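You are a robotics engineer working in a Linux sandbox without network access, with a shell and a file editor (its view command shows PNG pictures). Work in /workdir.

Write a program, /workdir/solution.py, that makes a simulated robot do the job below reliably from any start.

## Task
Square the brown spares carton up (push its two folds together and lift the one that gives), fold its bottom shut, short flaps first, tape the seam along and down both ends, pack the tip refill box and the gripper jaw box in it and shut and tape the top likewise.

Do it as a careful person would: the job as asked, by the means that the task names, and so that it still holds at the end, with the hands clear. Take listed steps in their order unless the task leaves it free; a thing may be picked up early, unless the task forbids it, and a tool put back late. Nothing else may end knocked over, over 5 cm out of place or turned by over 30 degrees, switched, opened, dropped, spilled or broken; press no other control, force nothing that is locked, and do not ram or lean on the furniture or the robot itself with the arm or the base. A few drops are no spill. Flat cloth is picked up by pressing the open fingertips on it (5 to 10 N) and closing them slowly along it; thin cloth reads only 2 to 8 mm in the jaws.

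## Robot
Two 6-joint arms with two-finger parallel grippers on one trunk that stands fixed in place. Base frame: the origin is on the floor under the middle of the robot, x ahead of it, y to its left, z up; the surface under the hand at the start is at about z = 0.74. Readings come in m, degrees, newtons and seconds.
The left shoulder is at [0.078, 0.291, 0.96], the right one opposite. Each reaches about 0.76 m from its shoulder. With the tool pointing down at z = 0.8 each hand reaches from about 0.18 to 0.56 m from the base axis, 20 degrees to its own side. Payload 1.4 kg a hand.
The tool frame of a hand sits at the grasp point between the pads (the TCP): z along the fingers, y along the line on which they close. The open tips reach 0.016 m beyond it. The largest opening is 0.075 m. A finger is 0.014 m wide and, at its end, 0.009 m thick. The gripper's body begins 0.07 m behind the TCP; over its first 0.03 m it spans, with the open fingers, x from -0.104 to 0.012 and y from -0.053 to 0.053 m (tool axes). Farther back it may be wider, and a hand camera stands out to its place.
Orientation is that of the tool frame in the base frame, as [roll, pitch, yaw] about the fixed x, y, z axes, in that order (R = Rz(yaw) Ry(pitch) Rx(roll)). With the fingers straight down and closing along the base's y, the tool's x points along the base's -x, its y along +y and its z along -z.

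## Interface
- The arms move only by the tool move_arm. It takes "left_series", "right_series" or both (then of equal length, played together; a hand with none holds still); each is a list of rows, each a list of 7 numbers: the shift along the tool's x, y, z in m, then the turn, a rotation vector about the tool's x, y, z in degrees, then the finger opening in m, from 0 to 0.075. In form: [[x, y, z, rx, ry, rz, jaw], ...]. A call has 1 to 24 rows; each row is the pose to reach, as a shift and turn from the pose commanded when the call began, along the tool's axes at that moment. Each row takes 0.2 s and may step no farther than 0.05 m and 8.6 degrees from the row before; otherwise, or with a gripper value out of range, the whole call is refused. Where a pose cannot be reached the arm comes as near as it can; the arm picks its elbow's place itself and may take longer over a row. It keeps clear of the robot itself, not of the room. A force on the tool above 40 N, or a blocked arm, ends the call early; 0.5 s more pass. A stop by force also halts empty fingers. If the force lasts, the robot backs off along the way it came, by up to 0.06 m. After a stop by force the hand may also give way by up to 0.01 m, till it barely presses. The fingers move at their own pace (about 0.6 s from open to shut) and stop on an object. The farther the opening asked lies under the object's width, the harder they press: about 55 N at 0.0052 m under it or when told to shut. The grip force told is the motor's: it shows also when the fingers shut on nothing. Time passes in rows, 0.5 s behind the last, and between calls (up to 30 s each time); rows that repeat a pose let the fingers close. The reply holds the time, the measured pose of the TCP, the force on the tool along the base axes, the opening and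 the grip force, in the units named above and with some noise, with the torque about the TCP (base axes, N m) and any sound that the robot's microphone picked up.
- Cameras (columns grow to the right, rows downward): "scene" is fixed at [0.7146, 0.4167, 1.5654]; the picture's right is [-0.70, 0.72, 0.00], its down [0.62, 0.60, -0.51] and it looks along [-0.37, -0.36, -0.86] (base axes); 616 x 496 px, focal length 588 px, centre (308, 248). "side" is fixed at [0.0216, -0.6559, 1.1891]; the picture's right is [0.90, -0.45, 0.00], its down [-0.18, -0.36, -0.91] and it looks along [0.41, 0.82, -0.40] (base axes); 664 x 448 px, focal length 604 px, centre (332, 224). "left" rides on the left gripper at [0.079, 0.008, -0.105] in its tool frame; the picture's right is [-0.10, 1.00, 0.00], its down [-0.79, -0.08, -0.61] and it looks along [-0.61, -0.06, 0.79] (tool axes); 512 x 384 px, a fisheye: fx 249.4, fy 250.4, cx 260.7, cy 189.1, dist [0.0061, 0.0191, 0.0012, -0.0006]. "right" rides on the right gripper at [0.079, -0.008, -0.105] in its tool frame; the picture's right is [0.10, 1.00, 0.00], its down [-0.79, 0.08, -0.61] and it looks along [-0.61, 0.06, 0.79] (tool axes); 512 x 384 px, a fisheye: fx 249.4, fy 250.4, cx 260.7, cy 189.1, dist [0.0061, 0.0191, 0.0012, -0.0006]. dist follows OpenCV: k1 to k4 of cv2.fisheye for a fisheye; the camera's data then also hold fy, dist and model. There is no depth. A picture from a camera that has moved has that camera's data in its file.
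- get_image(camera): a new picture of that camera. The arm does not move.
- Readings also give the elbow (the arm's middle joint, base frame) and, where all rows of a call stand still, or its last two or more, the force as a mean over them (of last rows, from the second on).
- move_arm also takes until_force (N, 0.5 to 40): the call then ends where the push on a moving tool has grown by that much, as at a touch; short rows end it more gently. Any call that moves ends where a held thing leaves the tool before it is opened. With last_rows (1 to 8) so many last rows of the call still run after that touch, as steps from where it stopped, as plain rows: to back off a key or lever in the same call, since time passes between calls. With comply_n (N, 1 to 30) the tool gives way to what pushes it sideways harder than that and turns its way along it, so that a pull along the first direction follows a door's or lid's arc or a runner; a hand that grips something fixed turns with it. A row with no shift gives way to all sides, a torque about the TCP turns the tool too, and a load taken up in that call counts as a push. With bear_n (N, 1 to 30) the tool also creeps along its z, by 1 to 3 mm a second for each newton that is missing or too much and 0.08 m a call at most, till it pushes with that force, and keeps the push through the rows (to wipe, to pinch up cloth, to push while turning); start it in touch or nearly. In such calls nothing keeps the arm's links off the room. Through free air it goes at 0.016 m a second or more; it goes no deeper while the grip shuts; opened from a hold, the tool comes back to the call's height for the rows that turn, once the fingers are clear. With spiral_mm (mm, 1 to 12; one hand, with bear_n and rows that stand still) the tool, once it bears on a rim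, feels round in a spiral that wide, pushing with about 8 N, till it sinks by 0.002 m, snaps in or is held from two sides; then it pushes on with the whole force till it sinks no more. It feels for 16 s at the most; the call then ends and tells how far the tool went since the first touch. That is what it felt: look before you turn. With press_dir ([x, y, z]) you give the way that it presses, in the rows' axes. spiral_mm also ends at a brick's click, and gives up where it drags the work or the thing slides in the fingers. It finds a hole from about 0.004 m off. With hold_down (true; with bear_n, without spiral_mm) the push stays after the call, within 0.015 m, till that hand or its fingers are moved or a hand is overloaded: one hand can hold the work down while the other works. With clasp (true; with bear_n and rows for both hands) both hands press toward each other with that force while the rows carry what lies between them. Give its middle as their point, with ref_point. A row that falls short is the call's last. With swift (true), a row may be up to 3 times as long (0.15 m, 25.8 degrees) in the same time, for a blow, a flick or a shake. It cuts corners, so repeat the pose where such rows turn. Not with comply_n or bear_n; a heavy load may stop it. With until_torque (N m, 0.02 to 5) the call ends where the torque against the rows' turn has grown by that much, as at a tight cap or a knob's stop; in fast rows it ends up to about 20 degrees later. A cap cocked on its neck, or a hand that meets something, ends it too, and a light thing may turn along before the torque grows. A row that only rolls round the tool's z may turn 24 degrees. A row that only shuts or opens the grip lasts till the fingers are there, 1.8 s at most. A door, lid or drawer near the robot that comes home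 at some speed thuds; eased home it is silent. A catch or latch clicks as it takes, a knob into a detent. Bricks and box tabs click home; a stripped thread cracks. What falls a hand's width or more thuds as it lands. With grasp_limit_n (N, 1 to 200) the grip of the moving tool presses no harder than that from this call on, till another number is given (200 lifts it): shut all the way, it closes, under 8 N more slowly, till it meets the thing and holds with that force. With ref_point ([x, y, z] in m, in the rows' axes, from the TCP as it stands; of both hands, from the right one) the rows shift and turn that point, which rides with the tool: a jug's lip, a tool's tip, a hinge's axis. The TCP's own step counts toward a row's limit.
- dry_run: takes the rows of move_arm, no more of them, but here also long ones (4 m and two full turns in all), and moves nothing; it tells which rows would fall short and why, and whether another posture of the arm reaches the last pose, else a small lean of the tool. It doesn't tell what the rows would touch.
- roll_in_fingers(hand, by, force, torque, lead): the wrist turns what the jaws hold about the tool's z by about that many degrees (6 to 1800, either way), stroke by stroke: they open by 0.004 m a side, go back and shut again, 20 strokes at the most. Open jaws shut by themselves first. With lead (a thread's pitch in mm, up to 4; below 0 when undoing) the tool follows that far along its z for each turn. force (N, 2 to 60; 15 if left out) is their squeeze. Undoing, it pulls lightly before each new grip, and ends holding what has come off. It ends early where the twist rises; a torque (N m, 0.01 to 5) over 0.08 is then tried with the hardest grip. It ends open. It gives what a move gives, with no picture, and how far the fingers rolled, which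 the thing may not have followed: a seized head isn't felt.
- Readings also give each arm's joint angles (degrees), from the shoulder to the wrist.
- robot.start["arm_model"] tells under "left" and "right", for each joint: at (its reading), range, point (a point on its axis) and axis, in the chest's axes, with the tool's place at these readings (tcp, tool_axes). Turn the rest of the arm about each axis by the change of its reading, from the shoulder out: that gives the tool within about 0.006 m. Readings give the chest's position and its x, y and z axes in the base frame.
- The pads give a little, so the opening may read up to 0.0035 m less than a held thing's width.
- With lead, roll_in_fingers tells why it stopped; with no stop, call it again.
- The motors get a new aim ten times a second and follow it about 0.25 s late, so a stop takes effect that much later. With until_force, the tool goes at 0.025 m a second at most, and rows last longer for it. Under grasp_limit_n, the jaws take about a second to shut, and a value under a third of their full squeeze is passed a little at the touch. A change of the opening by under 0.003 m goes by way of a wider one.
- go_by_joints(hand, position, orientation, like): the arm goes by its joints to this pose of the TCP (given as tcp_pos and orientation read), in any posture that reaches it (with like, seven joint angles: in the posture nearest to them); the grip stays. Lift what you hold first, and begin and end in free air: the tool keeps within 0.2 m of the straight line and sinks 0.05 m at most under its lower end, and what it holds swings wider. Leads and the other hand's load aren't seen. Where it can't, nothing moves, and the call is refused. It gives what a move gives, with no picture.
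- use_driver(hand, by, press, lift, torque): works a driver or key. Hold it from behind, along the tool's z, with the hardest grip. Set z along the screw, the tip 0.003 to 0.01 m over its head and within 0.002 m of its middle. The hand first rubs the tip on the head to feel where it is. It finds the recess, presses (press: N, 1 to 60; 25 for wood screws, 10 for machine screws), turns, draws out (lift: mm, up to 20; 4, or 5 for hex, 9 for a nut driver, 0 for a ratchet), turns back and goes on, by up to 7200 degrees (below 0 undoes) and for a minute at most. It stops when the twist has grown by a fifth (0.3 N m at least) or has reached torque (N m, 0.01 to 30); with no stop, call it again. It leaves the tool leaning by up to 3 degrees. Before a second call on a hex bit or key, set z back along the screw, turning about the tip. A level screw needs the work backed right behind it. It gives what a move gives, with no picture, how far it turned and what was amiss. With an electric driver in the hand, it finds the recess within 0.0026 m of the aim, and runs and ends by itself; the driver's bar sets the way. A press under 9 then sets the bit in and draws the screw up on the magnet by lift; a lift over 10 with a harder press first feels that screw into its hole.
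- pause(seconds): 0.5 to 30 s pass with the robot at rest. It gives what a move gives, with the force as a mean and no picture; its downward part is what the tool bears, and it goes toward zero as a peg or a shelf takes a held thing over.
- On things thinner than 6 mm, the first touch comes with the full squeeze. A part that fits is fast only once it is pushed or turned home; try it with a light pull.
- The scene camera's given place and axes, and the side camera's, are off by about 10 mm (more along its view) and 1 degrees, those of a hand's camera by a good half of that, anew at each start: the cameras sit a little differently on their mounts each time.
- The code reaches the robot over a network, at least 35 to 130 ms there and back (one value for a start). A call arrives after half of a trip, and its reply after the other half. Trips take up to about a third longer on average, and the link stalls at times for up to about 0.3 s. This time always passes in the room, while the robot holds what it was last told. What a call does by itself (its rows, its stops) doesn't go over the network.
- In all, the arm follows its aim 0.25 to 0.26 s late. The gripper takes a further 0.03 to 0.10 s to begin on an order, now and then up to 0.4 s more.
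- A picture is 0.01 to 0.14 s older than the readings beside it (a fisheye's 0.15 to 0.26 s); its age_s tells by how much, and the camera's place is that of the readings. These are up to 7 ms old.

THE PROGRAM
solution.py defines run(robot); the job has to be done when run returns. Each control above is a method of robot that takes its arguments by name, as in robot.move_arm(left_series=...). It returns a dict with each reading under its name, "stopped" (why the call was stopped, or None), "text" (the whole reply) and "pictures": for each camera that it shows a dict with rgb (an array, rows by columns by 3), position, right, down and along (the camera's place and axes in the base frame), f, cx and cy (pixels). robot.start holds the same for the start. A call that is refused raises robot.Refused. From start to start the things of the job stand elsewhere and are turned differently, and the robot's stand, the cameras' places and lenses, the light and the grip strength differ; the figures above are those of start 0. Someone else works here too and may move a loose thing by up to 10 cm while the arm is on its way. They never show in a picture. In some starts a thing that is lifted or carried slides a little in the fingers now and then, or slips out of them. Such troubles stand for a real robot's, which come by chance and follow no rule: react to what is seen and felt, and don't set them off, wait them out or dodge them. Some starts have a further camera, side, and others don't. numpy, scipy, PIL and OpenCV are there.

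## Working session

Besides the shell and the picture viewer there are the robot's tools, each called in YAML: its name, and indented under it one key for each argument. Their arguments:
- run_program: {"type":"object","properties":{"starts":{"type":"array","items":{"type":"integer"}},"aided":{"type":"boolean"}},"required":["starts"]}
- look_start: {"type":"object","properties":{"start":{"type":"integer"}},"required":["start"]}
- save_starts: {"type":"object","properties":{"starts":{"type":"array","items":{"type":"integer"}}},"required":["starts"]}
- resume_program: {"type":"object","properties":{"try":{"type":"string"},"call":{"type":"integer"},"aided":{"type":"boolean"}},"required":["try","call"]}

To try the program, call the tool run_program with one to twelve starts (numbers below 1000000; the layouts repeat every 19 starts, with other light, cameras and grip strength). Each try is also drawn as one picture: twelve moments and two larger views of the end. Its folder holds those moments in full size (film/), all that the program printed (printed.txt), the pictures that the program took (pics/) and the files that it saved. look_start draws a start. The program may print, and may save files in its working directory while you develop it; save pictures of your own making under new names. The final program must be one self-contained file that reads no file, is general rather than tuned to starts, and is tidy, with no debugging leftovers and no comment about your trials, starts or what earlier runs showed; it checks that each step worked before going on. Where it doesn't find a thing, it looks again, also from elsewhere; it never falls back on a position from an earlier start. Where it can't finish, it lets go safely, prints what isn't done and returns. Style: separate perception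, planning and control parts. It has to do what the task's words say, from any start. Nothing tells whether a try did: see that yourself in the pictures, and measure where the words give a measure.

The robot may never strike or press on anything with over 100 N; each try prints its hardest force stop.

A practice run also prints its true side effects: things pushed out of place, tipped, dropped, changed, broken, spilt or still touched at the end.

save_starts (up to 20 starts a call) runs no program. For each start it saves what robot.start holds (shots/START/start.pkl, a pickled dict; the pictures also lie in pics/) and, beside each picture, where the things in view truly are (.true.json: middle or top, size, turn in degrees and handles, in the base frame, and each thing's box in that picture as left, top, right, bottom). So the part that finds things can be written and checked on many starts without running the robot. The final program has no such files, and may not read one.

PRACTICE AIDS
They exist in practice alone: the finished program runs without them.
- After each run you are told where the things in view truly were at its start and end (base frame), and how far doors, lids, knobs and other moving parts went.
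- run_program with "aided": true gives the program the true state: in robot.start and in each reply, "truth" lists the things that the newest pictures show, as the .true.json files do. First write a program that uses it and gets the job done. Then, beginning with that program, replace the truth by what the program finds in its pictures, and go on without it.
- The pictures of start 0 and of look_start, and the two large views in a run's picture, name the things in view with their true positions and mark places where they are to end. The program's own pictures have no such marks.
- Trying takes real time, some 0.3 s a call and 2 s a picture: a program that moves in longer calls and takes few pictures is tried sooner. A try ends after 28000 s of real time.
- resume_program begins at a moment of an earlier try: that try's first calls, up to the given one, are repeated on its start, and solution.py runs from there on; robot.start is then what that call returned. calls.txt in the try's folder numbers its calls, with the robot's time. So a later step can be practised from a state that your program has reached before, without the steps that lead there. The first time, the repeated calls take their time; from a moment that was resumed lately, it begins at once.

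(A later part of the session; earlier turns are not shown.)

```bash
cd /workdir && cat s/a_geometry.py s/b_models.py
```

```text
"""Squares up a flat carton, shuts and tapes its bottom, packs two boxes in it, and shuts and tapes its top.

The file has six parts: geometry, models of the robot and the things, perception, planning, control and
the job that ties them together. Lengths are in metres, angles in degrees and forces in newtons.
"""
import copy
from collections import namedtuple
from functools import lru_cache
from itertools import product

import cv2
import numpy as np
from scipy.optimize import least_squares
from scipy.spatial.transform import Rotation


# ======================================================================================================
# Geometry
# ======================================================================================================

X, Y, Z = np.eye(3)
NONE = np.zeros(3)


def sin(degrees):
    return np.sin(np.radians(degrees))


def cos(degrees):
    return np.cos(np.radians(degrees))


def length(vectors):
    return np.linalg.norm(vectors, axis=-1)


def unit(vectors):
    vectors = np.asarray(vectors, float)
    return vectors / np.maximum(length(vectors), 1e-12)[..., None]


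def wrapped(degrees, period=360):
    return (degrees + period / 2) % period - period / 2


def skew(v):
    return np.array([[0, -v[2], v[1]], [v[2], 0, -v[0]], [-v[1], v[0], 0]])


def rot(axis, degrees):
    K = skew(unit(axis))
    return np.eye(3) + sin(degrees) * K + (1 - cos(degrees)) * K @ K


def rotvec(R):
    return Rotation.from_matrix(R).as_rotvec()


def axes(z, x):
    """The rotation with this z axis and its x axis as near to x as can be."""
    z = unit(z)
    x = unit(x - z * np.dot(x, z))
    return np.column_stack([x, skew(z) @ x, z])


def pose(R=np.eye(3), p=NONE):
    T = np.eye(4)
    T[:3, :3], T[:3, 3] = R, p
    return T


def level(p, yaw):
    return pose(rot(Z, yaw), p)


def inv(T):
    return pose(T[:3, :3].T, -T[:3, :3].T @ T[:3, 3])


def apply(T, points):
    return np.asarray(points) @ T[:3, :3].T + T[:3, 3]


def shifted(T, by):
    return pose(T[:3, :3], T[:3, 3] + by)


def yaw_of(T):
    return np.degrees(np.arctan2(T[1, 0], T[0, 0]))


def twist(step):
    """The pose that a shift and a rotation vector in degrees stand for."""
    return pose(rot(step[3:], length(step[3:])), step[:3])


def untwist(T):
    return np.r_[T[:3, 3], np.degrees(rotvec(T[:3, :3]))]


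def between(A, B, share):
    return A @ twist(share * untwist(inv(A) @ B))


def apart(A, B):
    """The distance and the angle between two poses."""
    step = untwist(inv(A) @ B)
    return length(step[:3]), length(step[3:])


# ======================================================================================================
# Models
# ======================================================================================================

TABLE = 0.74
HANDS = ('left', 'right')
SIDE = {'left': 1, 'right': -1}
OTHER = {'left': 'right', 'right': 'left'}
JOINTS = [0, 1, 3, 4, 5, 6]                 # the third of the seven readings is no joint
JAW_OPEN = 0.075
FINGER_END = 0.016                          # how far the fingers reach beyond the TCP
FINGER_THICK = 0.009
UPPER_ARM = 6                               # how many spheres stand for the upper arm

PALM_SPHERES = np.array(
    [(x, y, -0.07, 0.011) for x in np.linspace(-0.085, 0.002, 5) for y in np.linspace(-0.043, 0.043, 5)]
    + [(-0.044, 0, z, 0.031) for z in (-0.105, -0.13, -0.155, -0.18)]
    + [(-0.083, 0, -0.09, 0.016), (0.05, 0, -0.115, 0.008), (0.03, 0, -0.117, 0.008), (0.01, 0, -0.12, 0.008),
       (0.083, 0, -0.11, 0.021)])
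FINGER_SPHERES = np.array([(x, 0, z, 0.005) for x, z in (
    (0.002, 0.011), (-0.002, 0.011), (0.003, -0.005), (0.004, -0.02), (0.005, -0.035), (0.006, -0.05),
    (-0.013, -0.002), (-0.027, -0.016), (-0.043, -0.03), (-0.062, -0.043), (-0.085, -0.053),
    (-0.02, -0.035), (-0.04, -0.05))])


def placed_spheres(T, spheres):
    return np.c_[apply(T, spheres[:, :3]), spheres[:, 3]]


class Kinematics:
    """One arm's chain of six joints, in the base frame."""

    def __init__(self, model, chest):
        self.at = np.array(model['at'])[JOINTS]
        self.low, self.high = np.array(model['range'])[JOINTS].T
        self.points = np.array(model['point'])[JOINTS] + chest
        self.axes = unit(np.array(model['axis'])[JOINTS])
        self.skews = np.array([skew(axis) for axis in self.axes])
        tool_axes = np.array(model['tool_axes'])
        self.tool = pose(axes(tool_axes[2], tool_axes[0]), np.array(model['tcp']) + chest)

    def chain(self, q):
        """The tool's pose, and a point on the axis of each joint with that axis."""
        turn = (q - self.at)[:, None, None]
        turns = np.eye(3) + sin(turn) * self.skews + (1 - cos(turn)) * self.skews @ self.skews
        R, p, points, directions = np.eye(3), NONE, [], []
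        for point, axis, r in zip(self.points, self.axes, turns):
            points.append(R @ point + p)
            directions.append(R @ axis)
            R = R @ r
            p = points[-1] - R @ point
        return pose(R, p) @ self.tool, np.array(points), np.array(directions)

    def forward(self, q):
        return self.chain(q)[0]

    def jacobian(self, q):
        T, points, directions = self.chain(q)
        return T, np.vstack([np.cross(directions, T[:3, 3] - points).T, directions.T])

    def inverse(self, goal, q, steps=60):
        """The joint angles near q that come nearest to a pose, and by how much they miss it."""
        q = np.array(q, float)
        for _ in range(steps):
            T, J = self.jacobian(q)
            error = np.r_[goal[:3, 3] - T[:3, 3], 0.2 * rotvec(goal[:3, :3] @ T[:3, :3].T)]
            if length(error) < 1e-4:
                break
            J[3:] *= 0.2
            step = np.degrees(np.linalg.solve(J.T @ J + 1e-4 * np.eye(6), J.T @ error))
            q, before = np.clip(q + step * min(1, 20 / abs(step).max()), self.low, self.high), q
            if abs(q - before).max() < 1e-3:
                break
        return q, length(error)

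    def ease(self, q, miss=0.0):
        """How many degrees a posture is from the joints' limits and from a stretched elbow."""
        return min((q - self.low).min(), (self.high - q).min(), q[2] - 20) - 1000 * miss

    def solve(self, goal, q):
        """As inverse, but from other postures too where the one near q falls short."""
        tries = []
        for seed in [q] + [[20, 10, 110, 30, 90, roll] for roll in (0, 80, -80)]:
            tries.append(self.inverse(goal, seed, 30))
            if tries[-1][1] < 1e-3:
                break
        return min(tries, key=lambda tried: tried[1])

    def spheres(self, q, jaw):
        """Spheres that fill the fingers, the palm, the wrist, the forearm and, last, the upper arm."""
        T, P, A = self.chain(q)
        out = np.array([0, jaw / 2 + 0.005, 0, 0])
        hand = np.vstack([FINGER_SPHERES + out, FINGER_SPHERES - out, PALM_SPHERES])
        links = [(*(P[4] + A[4] * t), r) for t, r in ((0, 0.032), (0.03, 0.032), (-0.07, 0.022))]
        links += [(*(P[3] + A[3] * t), 0.034) for t in (-0.01, 0.01)]
        links += [(*((P[3] + P[4] - A[4] * 0.04) / 2), 0.033)]
        links += [(*(P[3] + (P[2] - P[3]) * t), 0.036) for t in np.linspace(0.15, 1, 7)]
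        links += [(*P[2], 0.06)] + [(*(P[1] + (P[2] - P[1]) * t), 0.045) for t in np.linspace(0.8, 0, UPPER_ARM - 1)]
        return np.vstack([placed_spheres(T, hand), links])


class Solid:
    """A convex prism of one colour: a counterclockwise polygon in x and y, drawn out along z."""

    def __init__(self, outline, half_height, colour):
        outline = np.array(outline, float)
        n = len(outline)
        sides = unit(np.roll(outline, -1, axis=0) - outline)
        self.colour = colour
        self.corners = np.vstack([np.c_[outline, np.full(n, z)] for z in (-half_height, half_height)])
        self.half = abs(self.corners).max(axis=0)
        self.normals = np.vstack([np.c_[sides[:, 1], -sides[:, 0], np.zeros(n)], -Z, Z])
        self.offsets = (self.corners @ self.normals.T).max(axis=0)
        marks = []
        for i in range(n):
            j = (i + 1) % n
            for a, b, faces in ((i, j, (i, n)), (i + n, j + n, (i, n + 1)), (j, j + n, (i, j))):
                edge = self.corners[b] - self.corners[a]
                count = int(round(length(edge) / 0.008))
                marks += [(self.corners[a] + edge * (k + 0.5) / count, unit(edge), faces) for k in range(count)]
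        self.marks, self.mark_directions, self.mark_faces = map(np.array, zip(*marks))

    def entry(self, T, origin, rays):
        """How far each ray goes before it meets this solid at pose T."""
        normals = self.normals @ T[:3, :3].T
        room = self.offsets - normals @ (origin - T[:3, 3])
        rate = rays @ normals.T + 1e-12
        enter = np.where(rate < 0, room / rate, 0).max(axis=1)
        leave = np.where(rate > 0, room / rate, np.inf).min(axis=1)
        return np.where(enter < leave, enter, np.inf)


@lru_cache(maxsize=None)
def block(x, y, z, colour=None):
    return Solid([(x / 2, y / 2), (-x / 2, y / 2), (-x / 2, -y / 2), (x / 2, -y / 2)], z / 2, colour)


def disc(radius, height, colour=None):
    return Solid([(radius * cos(a), radius * sin(a)) for a in range(0, 360, 15)], height / 2, colour)


ROBOT_STAND = [(block(0.326, 0.88, 0.116), pose(p=[0, 0, 0.8])), (block(0.06, 0.06, 0.8), pose(p=[-0.035, 0, 1.2])),
               (block(0.09, 0.09, 0.08), pose(p=[0.06, 0.3, 0.89])),
               (block(0.09, 0.09, 0.08), pose(p=[0.06, -0.3, 0.89]))]
TABLE_TOP = (block(0.9, 2.0, 0.2), pose(p=[0.6, 0, TABLE - 0.1]))
POSE_FREEDOMS = ('x', 'y', 'z', 'roll', 'pitch', 'yaw')


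class Thing:
    """Something made of solids, with a pose T and the angles of its hinges."""
    period = 360                            # the turn about the vertical after which it looks the same

    def __init__(self, name, parts, T=np.eye(4)):
        self.name, self.T, self.angles, self.resting = name, T, {}, True
        self._parts = parts

    def parts(self):
        return self._parts

    def solids(self):
        return [(solid, self.T @ T) for solid, T in self.parts()]

    def corners(self):
        return np.vstack([apply(T, solid.corners) for solid, T in self.solids()])

    def at(self, T=None, resting=None, angles=()):
        """A copy at another pose or with other angles; one that rests is set down on the table."""
        other = copy.copy(self)
        other.T = self.T if T is None else T
        other.resting = self.resting if resting is None else resting
        other.angles = {**self.angles, **dict(angles)}
        if other.resting:
            other.T = shifted(other.T, Z * (TABLE - other.corners()[:, 2].min()))
        return other

    def nudged(self, steps):
        """A copy that is shifted and turned along the base's axes, and bent, by the named steps."""
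        step = twist(np.array([steps.get(name, 0.0) for name in POSE_FREEDOMS]))
        angles = {name: angle + steps[name] for name, angle in self.angles.items() if name in steps}
        return self.at(pose(step[:3, :3] @ self.T[:3, :3], self.T[:3, 3] + step[:3, 3]), angles=angles)


LONG, WIDE, BOARD, FLAP, SLOT = 0.21, 0.14, 0.0039, 0.0712, 0.003
WALLS = ('front', 'right', 'back', 'left')
HINGE = {'front': 0.0507, 'back': 0.0507, 'left': 0.0468, 'right': 0.0468}
ENDS = {'upper': 1, 'lower': -1}
FACING = {'front': 'back', 'back': 'front', 'left': 'left', 'right': 'right', 'upper': 'lower', 'lower': 'upper'}
LYING = pose(rot(X, 90))


class Carton(Thing):
    """Axes: x along the long walls to the right wall, y from the front to the back wall, z to the upper end.

    The angle 'wall' lies between the front and the left wall. A flap's angle is 0 in line with its wall
    and 90 when shut. The flat carton lies on its front wall, with the upper end toward the robot.
    """

    def __init__(self):
        super().__init__('carton', None, level(NONE, -90) @ LYING)
        self.angles = {'wall': 2.0, **{flap: 0.0 for flap in product(ENDS, WALLS)}}

    def parts(self):
        across = X * cos(self.angles['wall']) + Y * sin(self.angles['wall'])
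        walls = {'front': (-across * WIDE / 2, X, -Y, LONG), 'back': (across * WIDE / 2, X, Y, LONG),
                 'left': (-X * LONG / 2, across, skew(Z) @ across, WIDE),
                 'right': (X * LONG / 2, across, -skew(Z) @ across, WIDE)}
        parts = []
        for name, (middle, along, out, width) in walls.items():
            parts.append((block(width, 2 * HINGE[name], BOARD, 'card'),
                          pose(axes(out, along), middle + out * BOARD / 2)))
            for end, sign in ENDS.items():
                fold = self.angles[end, name]
                reach = sign * Z * cos(fold) - out * sin(fold)
                face = out * cos(fold) + sign * Z * sin(fold)
                centre = middle + sign * Z * HINGE[name] + reach * FLAP / 2 + face * BOARD / 2
                parts.append((block(width - 2 * SLOT, FLAP, BOARD, 'card'), pose(axes(face, along), centre)))
        return parts

    def folded(self, **flaps):
        """A copy with the named upper flaps at other angles."""
        return self.at(angles={('upper', name): angle for name, angle in flaps.items()})

    def renamed(self):
        """The same carton with upper and lower, and front and back, exchanged."""
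        angles = {(FACING[end], FACING[name]): self.angles[end, name] for end, name in product(ENDS, WALLS)}
        return self.at(self.T @ pose(rot(X, 180)), angles={'wall': 180 - self.angles['wall'], **angles})

    def footing(self):
        """Of a lying carton: a level frame on the table under the middle of the front wall."""
        middle = self.T[:3, 3] - self.T[:3, 0] * cos(self.angles['wall']) * WIDE / 2
        return level([*middle[:2], TABLE], yaw_of(self.T))

    def rim(self):
        """Of a standing carton: a level frame on its axis at the height of the upper long hinges."""
        return level(self.T[:3, 3] + Z * HINGE['front'], yaw_of(self.T))


class Box(Thing):
    period = 180

    def __init__(self, name, size, colour):
        super().__init__(name, [(block(*size, colour), np.eye(4))])
        self.size = np.array(size)
        self.spheres = np.array([(x, 0, 0, 0.03) for x in np.linspace(-1, 1, 4) * (size[0] / 2 - 0.015)])


ROLLER = 0.0125                             # radius of the tape gun's roller
HANDLE, HANDLE_WAY = np.array([0.001, 0.2325, -0.002]), unit([-0.132, 0.991, 0])
HANDLE_WIDTH = 0.022


def tape_gun():
    """Axes: the origin in the roller, x to the side where the tape trails, y to the handle, z along the roller."""
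    return Thing('tape gun', [
        (disc(0.054, 0.0495, 'tape'), pose(p=[0.044, 0.113, 0])),
        (disc(0.037, 0.002, 'blue'), pose(p=[0.044, 0.113, 0.026])),
        (block(0.131, 0.0195, 0.0285, 'blue'), pose(axes(Z, HANDLE_WAY), HANDLE)),
        (block(0.044, 0.06, 0.058), pose(p=[0.008, 0.016, 0])),
        (block(0.03, 0.03, 0.048), pose(p=[0.02, 0.06, 0]))])


GUN_WEIGHT, GUN_BALANCE = 4.3, np.array([0.035, 0.125, 0])
GUN_SPHERES = np.array(
    [(0, 0, z, 0.013) for z in (-0.018, 0, 0.018)] + [(0.024, 0.014, z, 0.006) for z in (-0.022, 0, 0.022)]
    + [(0.044 + 0.036 * cos(a), 0.113 + 0.036 * sin(a), z, 0.018) for a in range(0, 360, 45) for z in (-0.011, 0.011)]
    + [(0.007, y, z, 0.014) for y in (0.03, 0.06) for z in (-0.016, 0.016)]
    + [(0, y, 0, 0.018) for y in np.linspace(0.17, 0.28, 6)])


def leaflet():
    """A printed sheet that leans back on its stand. Axes: x along its foot, y to its back."""
    return Thing('leaflet', [(block(0.42, 0.306, 0.002, 'paper'), pose(rot(X, 60), [0, -0.02, 0.1325])),
                             (block(0.40, 0.08, 0.18), pose(p=[0, 0.055, 0.09]))], level(NONE, -90))
```

```bash
cd /workdir && cat s/c_perception.py
```

```text
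# ======================================================================================================
# Perception
# ======================================================================================================

# Hue and saturation are the angle and the length of (log R/G, log G/B), with the table taken as a grey of 120.
# The contrast is the mix of red, green and blue that falls at the edge of a patch.
Colour = namedtuple('Colour', 'hue saturation brightness contrast')
ANY = (-np.inf, np.inf)
COLOURS = {'card': Colour((38, 72), (0.31, 1.1), (28, 999), (1, 0, -1)),
           'tape': Colour((42, 72), (0.62, 1.3), (28, 999), (1, 0, -1)),
           'yellow': Colour((74, 105), (0.2, 9), (28, 999), (1, 0, -1)),
           'blue': Colour((-175, -100), (0.18, 9), (28, 999), (-1, 0, 1)),
           'paper': Colour((0, 110), (0.04, 0.25), (160, 999), (0.5, 0.2, 0)),
           'finger': Colour(ANY, (0, 0.25), (0, 85), (-0.3, -0.3, -0.3))}
ON_TABLE = {'x': 0.03, 'y': 0.03, 'yaw': 15}
VEIL_STEP = 4                               # pixels between the rays that trace what hides a thing


def sample(image, pixels):
    """The image's values at a table of pixel positions."""
    return cv2.remap(image, pixels.astype(np.float32), None, cv2.INTER_LINEAR, borderMode=cv2.BORDER_REPLICATE)


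def nearest_solid(solids, origin, rays):
    return np.min([np.full(len(rays), np.inf)] + [solid.entry(T, origin, rays) for solid, T in solids], axis=0)


def nearest_sphere(spheres, origin, rays):
    centres = spheres[:, :3] - origin
    along = rays @ centres.T
    chord = spheres[:, 3] ** 2 - (centres ** 2).sum(axis=1) + along ** 2
    return np.where((chord > 0) & (along > 0), along - np.sqrt(abs(chord)), np.inf).min(axis=1)


def camera_pose(data):
    return pose(axes(data['along'], np.array(data['right'])), data['position'])


class Picture:
    """A picture with its lens, the camera's pose, how well that is known, and where the robot hides the room."""

    def __init__(self, data, T, slack, robot, gains):
        self.data, self.T, self.slack = data, T, np.repeat(slack, 3)
        self.focal = np.array([data['f'], data.get('fy', data['f'])])
        self.centre = np.array([data['cx'], data['cy']])
        self.fisheye = np.r_[data['dist'][::-1], 1] if 'dist' in data else None
        rgb = cv2.GaussianBlur(data['rgb'].astype(np.float32), (0, 0), 0.7) + 3
        self.size = np.array(rgb.shape[1::-1])
        self.grid = np.stack(np.meshgrid(*(np.arange(0, n + VEIL_STEP, VEIL_STEP) for n in self.size)), axis=-1)
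        self.veil = self._trace(robot)
        self.gains = self._table_gains(rgb, gains)
        self.rgb = rgb * self.gains
        red, green, blue = cv2.split(self.rgb)
        self.brightness = np.maximum(red, blue)
        self.saturation, hue = cv2.cartToPolar(np.log(red / green), np.log(green / blue), angleInDegrees=True)
        self.hue, self._masks = wrapped(hue), {}

    def _trace(self, robot):
        rays, origin = self.rays(self.grid.reshape(-1, 2)), self.T[:3, 3]
        robot = robot[length(robot[:, :3] - origin) > robot[:, 3] + 0.028] * [1, 1, 1, 1.2] + [0, 0, 0, 0.005]
        depth = np.minimum(nearest_sphere(robot, origin, rays), nearest_solid(ROBOT_STAND, origin, rays))
        return cv2.erode(np.minimum(depth, 9).reshape(self.grid.shape[:2]), np.ones((3, 3)))

    def _table_gains(self, rgb, last):
        points = np.array(list(product(np.arange(0.22, 0.56, 0.01), np.arange(-0.5, 0.5, 0.01), [TABLE])))
        colours = sample(rgb, self.project(points)[None])[0][self.sees(points)]
        tints = np.log(colours / colours[:, 1:2])
        grey = colours[(abs(tints).max(axis=1) < 0.2) & (colours[:, 1] > 50)]
        return 120 / np.median(grey, axis=0) if len(grey) > 150 else last

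    def project(self, points):
        local = (points - self.T[:3, 3]) @ self.T[:3, :3]
        if self.fisheye is None:
            return local[:, :2] / np.maximum(local[:, 2:], 1e-3) * self.focal + self.centre
        angle = np.minimum(np.arctan2(length(local[:, :2]), local[:, 2]), 1.7)
        radius = angle * np.polyval(self.fisheye, angle ** 2)
        return unit(local[:, :2]) * radius[:, None] * self.focal + self.centre

    def rays(self, pixels):
        flat = (pixels - self.centre) / self.focal
        if self.fisheye is None:
            return unit(np.c_[flat, np.ones(len(flat))]) @ self.T[:3, :3].T
        angle = radius = length(flat)
        for _ in range(8):
            angle = radius / np.polyval(self.fisheye, angle ** 2)
        return np.c_[unit(flat) * np.sin(angle)[:, None], np.cos(angle)] @ self.T[:3, :3].T

    def sees(self, points, veil=None):
        """Which points lie in the picture and before the veil."""
        pixels = self.project(points)
        inside = ((pixels > 4) & (pixels < self.size - 5)).all(axis=1)
        column, row = np.where(inside, np.round(pixels.T / VEIL_STEP), 0).astype(int)
        return inside & ((self.veil if veil is None else veil)[row, column] > length(points - self.T[:3, 3]))

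    def mask(self, colour):
        if colour not in self._masks:
            measures = zip((self.hue, self.saturation, self.brightness), COLOURS[colour])
            self._masks[colour] = np.float32(np.all([(low <= m) & (m < high) for m, (low, high) in measures], axis=0))
        return self._masks[colour]

    def evidence(self, colour):
        """An image that is 1 on patches of a colour, with the labels on them, and -1 on bare grey."""
        patches = self.mask(colour).astype(np.uint8)
        if colour == 'paper':
            patches = cv2.morphologyEx(patches, cv2.MORPH_CLOSE, np.ones((15, 15)))
        elif colour != 'card':
            joined = cv2.dilate(cv2.medianBlur(patches, 3), np.ones((7, 7)))
            for outline in cv2.findContours(joined, cv2.RETR_EXTERNAL, cv2.CHAIN_APPROX_SIMPLE)[0]:
                cv2.fillConvexPoly(joined, cv2.convexHull(outline), 1)
            patches = cv2.erode(joined, np.ones((7, 7)))
        return np.float32(np.where(patches, 1, np.where((self.saturation < 0.13) & (self.brightness < 165), -1, -0.1)))


def marks_of(thing):
    """The points along all edges of a thing."""
    return np.vstack([apply(T, solid.marks) for solid, T in thing.solids()])


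def blends(colour, background):
    """Whether an edge of this colour can't be trusted against that background."""
    return background in (None, colour) or (colour in ('card', 'paper') and background != 'blue')


def outline(picture, thing, others):
    """The marks of a thing that the picture should show against a background of another colour.

    Gives their numbers, the directions that lead out of the thing at them, and their colours.
    """
    origin, solids = picture.T[:3, 3], thing.solids()
    numbers, points, outward, colours, first = [], [], [], [], 0
    for solid, T in solids:
        facing = solid.normals @ apply(inv(T), origin) > solid.offsets
        rim = np.flatnonzero((facing[solid.mark_faces].sum(axis=1) == 1) & (solid.colour is not None))
        points.append(apply(T, solid.marks[rim]))
        out = unit(np.cross(points[-1] - origin, solid.mark_directions[rim] @ T[:3, :3].T))
        bulge = solid.normals[solid.mark_faces[rim]].sum(axis=1) @ T[:3, :3].T
        outward.append(out * np.sign((out * bulge).sum(axis=1))[:, None])
        numbers.append(first + rim)
        colours += [solid.colour] * len(rim)
        first += len(solid.marks)
    numbers, points, outward, colours = *map(np.concatenate, (numbers, points, outward)), np.array(colours)
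    distance = length(points - origin)
    pixel = outward * (distance / picture.focal[0])[:, None]
    inner, near, outer = (unit(points + k * pixel - origin) for k in (-3, 0.2, 4))
    around = [solid for other in others for solid in other.solids()]
    free = picture.sees(points) & (nearest_solid(around, origin, inner) > distance)
    for solid, T in solids + around:
        met = np.minimum(solid.entry(T, origin, near), solid.entry(T, origin, outer))
        blending = np.isin(colours, [colour for colour in COLOURS if blends(colour, solid.colour)])
        free &= np.where(blending, met == np.inf, met > distance - 0.004)
    return numbers[free], outward[free], colours[free]


def find_edges(picture, points, outward, colours, window):
    """Looks across an outline for where its colour ends.

    Gives how many pixels farther out that is (nan if it isn't found), and the pixels that a point's shift
    along each axis is worth.
    """
    pixels = picture.project(points)
    slopes = np.stack([picture.project(points + 1e-5 * axis) - pixels for axis in (X, Y, Z)], axis=2) / 1e-5
    along = np.einsum('nij,nj->ni', slopes, np.cross(outward, points - picture.T[:3, 3]))
    across = unit(np.c_[-along[:, 1], along[:, 0]])
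    worth = np.einsum('ni,nij->nj', across, slopes)
    sign = np.sign((worth * outward).sum(axis=1))[:, None]
    steps = np.arange(-window - 3.5, window + 3.6, 0.5)
    lines = pixels[:, None] + (sign * across)[:, None] * steps[None, :, None]
    fall, own = np.zeros(lines.shape[:2]), np.zeros(lines.shape[:2], bool)
    for colour in set(colours):
        rows = colours == colour
        contrast = sample(picture.rgb, lines[rows]) @ COLOURS[colour].contrast
        fall[rows] = np.roll(contrast, 2, axis=1) - np.roll(contrast, -2, axis=1)
        own[rows] = sample(picture.mask(colour), lines[rows]) > 0.5
    peak = (fall >= np.roll(fall, 1, axis=1)) & (fall > np.roll(fall, -1, axis=1)) & (fall > 7)
    peak &= (np.roll(own, 2, axis=1) | np.roll(own, 5, axis=1)) & ~np.roll(own, -6, axis=1)
    peak &= (abs(steps) <= window) & ((lines > 3) & (lines < picture.size - 4)).all(axis=2)
    best = np.where(peak, fall / (1 + (2 * steps / window) ** 2), 0).argmax(axis=1).clip(1, len(steps) - 2)
    rows = np.arange(len(points))
    before, at, after = (fall[rows, best + k] for k in (-1, 0, 1))
    fine = 0.25 * (before - after) / np.minimum(before - 2 * at + after, -1e-6)
    return np.where(peak[rows, best], steps[best] + fine, np.nan), sign * worth


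def camera_effects(picture, points, worth):
    """By how many pixels each point crosses its edge as the camera shifts or turns by its slack."""
    R, levers = picture.T[:3, :3], points - picture.T[:3, 3]
    return -np.c_[worth @ R, np.radians(np.cross(levers, worth) @ R)] * picture.slack


def robust_step(effects, misses, scales, state):
    """The step that takes up most of the misses, heedless of wild ones, while it keeps the state near zero."""
    step = np.zeros(len(state))
    for relax in (4, 2, 1, 1, 1):
        weights = 1 / ((relax * scales) ** 2 + (misses - effects @ step) ** 2)
        information = effects.T @ (weights[:, None] * effects)
        step = np.linalg.solve(information + np.eye(len(state)), effects.T @ (weights * misses) - state)
    return step, information


Fit = namedtuple('Fit', 'things cameras found expected scatter information')


def fit(pictures, things, freedoms, others=(), reach=0.025):
    """Lays the outlines of things on their edges in the pictures.

    freedoms gives for each thing the names of what may change, with how far each is thought to be off.
    The pose of each camera gives way too, as far as its slack allows.
    """
    pictures = [copy.copy(picture) for picture in pictures]
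    spreads = np.concatenate([list(free.values()) for free in freedoms] + [p.slack for p in pictures])
    starts = np.cumsum([0] + [len(free) for free in freedoms] + [6] * len(pictures))
    guesses, cameras, state = things, [p.T for p in pictures], np.zeros(len(spreads))
    for span in (reach, reach, reach / 2, reach / 4, 0, 0):
        rows, misses, owners, scales = [], [], [], []
        expected = np.zeros(len(things))
        for i, (thing, free) in enumerate(zip(things, freedoms)):
            marks = marks_of(thing)
            motions = [(marks_of(thing.nudged({name: 1e-3 * far})) - marks) / 1e-3 for name, far in free.items()]
            for j, picture in enumerate(pictures, len(things)):
                numbers, outward, colours = outline(picture, thing, [*others, *things[:i], *things[i + 1:]])
                if len(numbers) < 4:
                    continue
                distance = np.median(length(marks[numbers] - picture.T[:3, 3]))
                window = int(np.clip(span * picture.focal[0] / distance, 3, 45))
                miss, worth = find_edges(picture, marks[numbers], outward, colours, window)
                row = np.zeros((len(numbers), len(state)))
                for k, motion in enumerate(motions):
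                    row[:, starts[i] + k] = (worth * motion[numbers]).sum(axis=1)
                row[:, starts[j]:starts[j + 1]] = camera_effects(picture, marks[numbers], worth)
                seen = np.isfinite(miss)
                expected[i] += len(miss)
                rows.append(row[seen])
                misses.append(miss[seen])
                owners.append(np.full(seen.sum(), i))
                scales.append(np.full(seen.sum(), max(0.7, window / 5)))
        if not rows:
            return Fit(guesses, cameras, expected, expected, np.inf, np.zeros((len(state),) * 2))
        rows, misses, owners, scales = map(np.concatenate, (rows, misses, owners, scales))
        step, information = robust_step(rows, misses, scales, state)
        state = state + step
        changes = np.split(state * spreads, starts[1:-1])
        things = [guess.nudged(dict(zip(free, change))) for guess, free, change in zip(guesses, freedoms, changes)]
        for picture, T, change in zip(pictures, cameras, changes[len(things):]):
            picture.T = T @ twist(change)
    found = np.bincount(owners[abs(misses - rows @ step) < 1.5], minlength=len(things))
    scatter = length(spreads[:2] * np.sqrt(np.diag(np.linalg.inv(information + np.eye(len(state))))[:2]))
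    return Fit(things, [p.T for p in pictures], found, expected, scatter, information / np.outer(spreads, spreads))


def search(pictures, thing, others, region, yaws, count=3):
    """Tries a resting thing at all places of a region, turned by each yaw; gives where it covers its colours best."""
    cell, border = 0.005, 64
    xs, ys = (np.arange(low - border * cell, high + border * cell, cell) for low, high in region)
    floor = np.stack(np.meshgrid(xs, ys, indexing='ij'), axis=-1).reshape(-1, 2)
    points, colours = [], []
    for solid, T in thing.solids():
        if solid.colour:
            middle = solid.corners.mean(axis=0)
            for share, every in ((0.92, 3), (0.55, 6)):
                points.append(apply(T, middle + share * (solid.marks[::every] - middle)))
                colours += [solid.colour] * len(points[-1])
    points = np.vstack(points) - thing.T[:3, 3] * [1, 1, 0]
    storey = 0.01 if np.ptp(points[:, 2]) < 0.08 else 0.025
    layers = list(zip(colours, TABLE + storey * np.round((points[:, 2] - TABLE) / storey)))
    maps = {layer: np.zeros((len(xs), len(ys)), np.float32) for layer in layers}
    around = [solid for other in others for solid in other.solids()]
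    for picture in pictures:
        hidden = nearest_solid(around, picture.T[:3, 3], picture.rays(picture.grid.reshape(-1, 2)))
        veil = np.minimum(picture.veil, hidden.reshape(picture.veil.shape))
        evidence = {colour: np.where(cv2.resize(hidden.reshape(veil.shape), picture.size) < 9, 0, 1).astype(np.float32)
                    * picture.evidence(colour) for colour in set(colours)}
        for (colour, height), layer in maps.items():
            spots = np.c_[floor, np.full(len(floor), height)]
            values = sample(evidence[colour], picture.project(spots).reshape(*layer.shape, 2))
            layer += values * picture.sees(spots, veil).reshape(layer.shape)
    scores = np.zeros((len(yaws), len(xs) - 2 * border, len(ys) - 2 * border), np.float32)
    for score, yaw in zip(scores, yaws):
        for layer, (i, j) in zip(layers, border + np.round((points @ rot(Z, yaw).T)[:, :2] / cell).astype(int)):
            score += maps[layer][i:i + score.shape[0], j:j + score.shape[1]]
    places = []
    while len(places) < count and scores.max() > 0.15 * len(points):
        k, i, j = np.unravel_index(scores.argmax(), scores.shape)
        places.append(thing.at(pose(rot(Z, yaws[k]) @ thing.T[:3, :3], [xs[i + border], ys[j + border], 0])))
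        scores[abs(wrapped(yaws - yaws[k], thing.period)) < 20, max(i - 5, 0):i + 6, max(j - 5, 0):j + 6] = 0
    return places


def locate(pictures, guesses, others, freedoms, region=None, turn=180):
    """Finds a thing in the pictures, at one of the guessed poses or else anywhere in a region.

    Gives the thing as it fits best and a verdict: 'seen', 'hidden' if the pictures can't tell, or 'lost'.
    """
    def merit(result):
        return 2 * result.found[0] - result.expected[0]

    def share(result):
        return result.found[0] / max(result.expected[0], 1)

    results = [fit(pictures, [guess], [freedoms], others) for guess in guesses]
    if region is not None and (share(max(results, key=merit)) < 0.75 or max(results, key=merit).found[0] < 25):
        for guess in guesses:
            yaws = np.arange(-min(turn, guess.period / 2), min(turn, guess.period / 2), 6.0)
            results += [fit(pictures, [place], [freedoms], others)
                        for place in search(pictures, guess, others, region, yaws)]
    best = max(results, key=merit)
    if best.found[0] >= 25 and share(best) >= 0.6 and best.scatter < max(0.009, 2 * min(p.slack[0] for p in pictures)):
        return best.things[0], 'seen'
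    return guesses[0], 'lost' if results[0].expected[0] >= 25 and share(results[0]) < 0.6 else 'hidden'


Sighting = namedtuple('Sighting', 'camera q T information')
JOINT_SCATTER = np.array([0.15, 0.2, 0.2, 0.4, 0.4, 0.5])
SCENE_SLACK = (0.012, 1.1)


def sight(picture, carton, others, camera, q=None):
    """Where a camera stands relative to the carton, going by its picture alone; None if that shows too little."""
    result = fit([picture], [carton], [{}], others, reach=0.04)
    if result.found[0] < max(40, 0.7 * result.expected[0]):
        return None
    return Sighting(camera, q, inv(carton.T) @ result.cameras[0], result.information)


# Stretches of an open finger's outline as its own camera sees them, and the side on which the finger ends.
FINGER_EDGES = [((-0.0268, 0.0406, 0.0055), (-0.0434, 0.0406, -0.0205), -Y),
                ((0.0015, 0.0453, 0.0095), (0.0035, 0.0469, -0.0085), Y),
                ((0.0045, 0.0497, -0.0185), (0.0065, 0.0574, -0.0425), Y)]


def sight_fingers(picture, hand):
    """Where a hand's camera sits on the tool, going by the open fingers in a picture whose pose is the mount."""
    points, outward = [], []
    for (start, end, side), mirror in product(FINGER_EDGES, ([1, 1, 1], [1, -1, 1])):
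        points.append(np.linspace(start, end, 10) * mirror)
        out = unit(np.cross(points[-1] - picture.T[:3, 3], points[-1][-1] - points[-1][0]))
        outward.append(out * np.sign(out @ (side * mirror))[:, None])
    points, outward, mount, state = np.vstack(points), np.vstack(outward), picture.T, np.zeros(6)
    for window in (16, 10, 5, 3, 3):
        misses, worth = find_edges(picture, points, outward, np.full(len(points), 'finger'), window)
        seen = np.isfinite(misses)
        effects = camera_effects(picture, points, worth)[seen]
        step, information = robust_step(effects, misses[seen], max(0.7, window / 5), state)
        state = state + step
        picture.T = mount @ twist(state * picture.slack)
    if (abs(misses[seen]) < 1).sum() < 0.7 * len(points):
        return None
    return Sighting(hand, None, picture.T, information / np.outer(picture.slack, picture.slack))


def calibrate(kinematics, mounts, sightings, carton):
    """Finds the errors of the joint readings and the cameras' mounts from sightings of the carton and the fingers.

    Gives the offsets of each arm's joints, the true mount of each camera, and the carton where it truly lies.
    """
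    spreads = np.r_[0.05, 0.05, 5, np.repeat(SCENE_SLACK, 3), np.tile([1.5] * 6 + [0.006] * 3 + [0.5] * 3, 2)]
    weights = []
    for seen in sightings:
        scatter = np.linalg.inv(seen.information + np.diag(np.repeat([0.1, 20.0], 3) ** -2))
        scatter += np.diag(np.repeat([0.0008, 0.1], 3) ** 2)
        if seen.q is not None:
            T = kinematics[seen.camera].forward(seen.q) @ mounts[seen.camera]
            effects = np.array([untwist(inv(T) @ kinematics[seen.camera].forward(seen.q + step) @ mounts[seen.camera])
                                for step in np.diag(JOINT_SCATTER)])
            scatter += effects.T @ effects
        weights.append(np.linalg.cholesky(np.linalg.inv(scatter)).T)

    def unpack(state):
        place, scene, left, left_mount, right, right_mount = np.split(state * spreads, [3, 9, 15, 21, 27])
        errors = {'scene': scene, 'left': left_mount, 'right': right_mount}
        return ({'left': left, 'right': right}, {camera: T @ twist(errors[camera]) for camera, T in mounts.items()},
                pose(rot(Z, place[2]) @ carton.T[:3, :3], carton.T[:3, 3] + [*place[:2], 0]))

    def misses(state):
        offsets, cameras, place = unpack(state)
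        out = [state]
        for seen, weight in zip(sightings, weights):
            T = cameras[seen.camera]
            if seen.q is not None:
                T = inv(place) @ kinematics[seen.camera].forward(seen.q + offsets[seen.camera]) @ T
            elif seen.camera == 'scene':
                T = inv(place) @ T
            miss = weight @ untwist(inv(seen.T) @ T)
            out.append(miss / (1 + miss @ miss / 25) ** 0.25)
        return np.concatenate(out)

    offsets, cameras, place = unpack(least_squares(misses, np.zeros(len(spreads)), ftol=1e-4).x)
    return offsets, cameras, carton.at(place)


class Cameras:
    """Takes pictures, each with the best knowledge of where its camera stands."""

    def __init__(self, robot, arms):
        self.robot, self.arms = robot, arms
        self.mounts, self.gains = {}, dict.fromkeys(('scene', *HANDS), np.ones(3, np.float32))
        self.slack = {'scene': SCENE_SLACK, **dict.fromkeys(HANDS, (0.012, 2.5))}

    def take(self, name, slack=None):
        data = self.robot.get_image(camera=name)['pictures'][name]
        arm = self.arms.get(name)
        T = self.mounts.setdefault(name, inv(arm.reading) @ camera_pose(data) if arm else camera_pose(data))
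        robot = np.vstack([each.kinematics.spheres(each.q, each.width) for each in self.arms.values()])
        picture = Picture(data, arm.T @ T if arm else T, slack or self.slack[name], robot, self.gains[name])
        self.gains[name] = picture.gains
        return picture

    def sight_fingers(self, hand, pictures):
        """In the median of many pictures the room blurs away and the fingers stay."""
        data = {**pictures[0].data, 'rgb': np.median([p.data['rgb'] * p.gains for p in pictures], axis=0)}
        nothing = np.array([[0, 0, -9, 0]])
        return sight_fingers(Picture(data, self.mounts[hand], (0.007, 0.5), nothing, np.ones(3, np.float32)), hand)

    def adopt(self, mounts):
        self.mounts = mounts
        self.slack = {'scene': (0.0015, 0.12), **dict.fromkeys(HANDS, (0.002, 0.5))}
```

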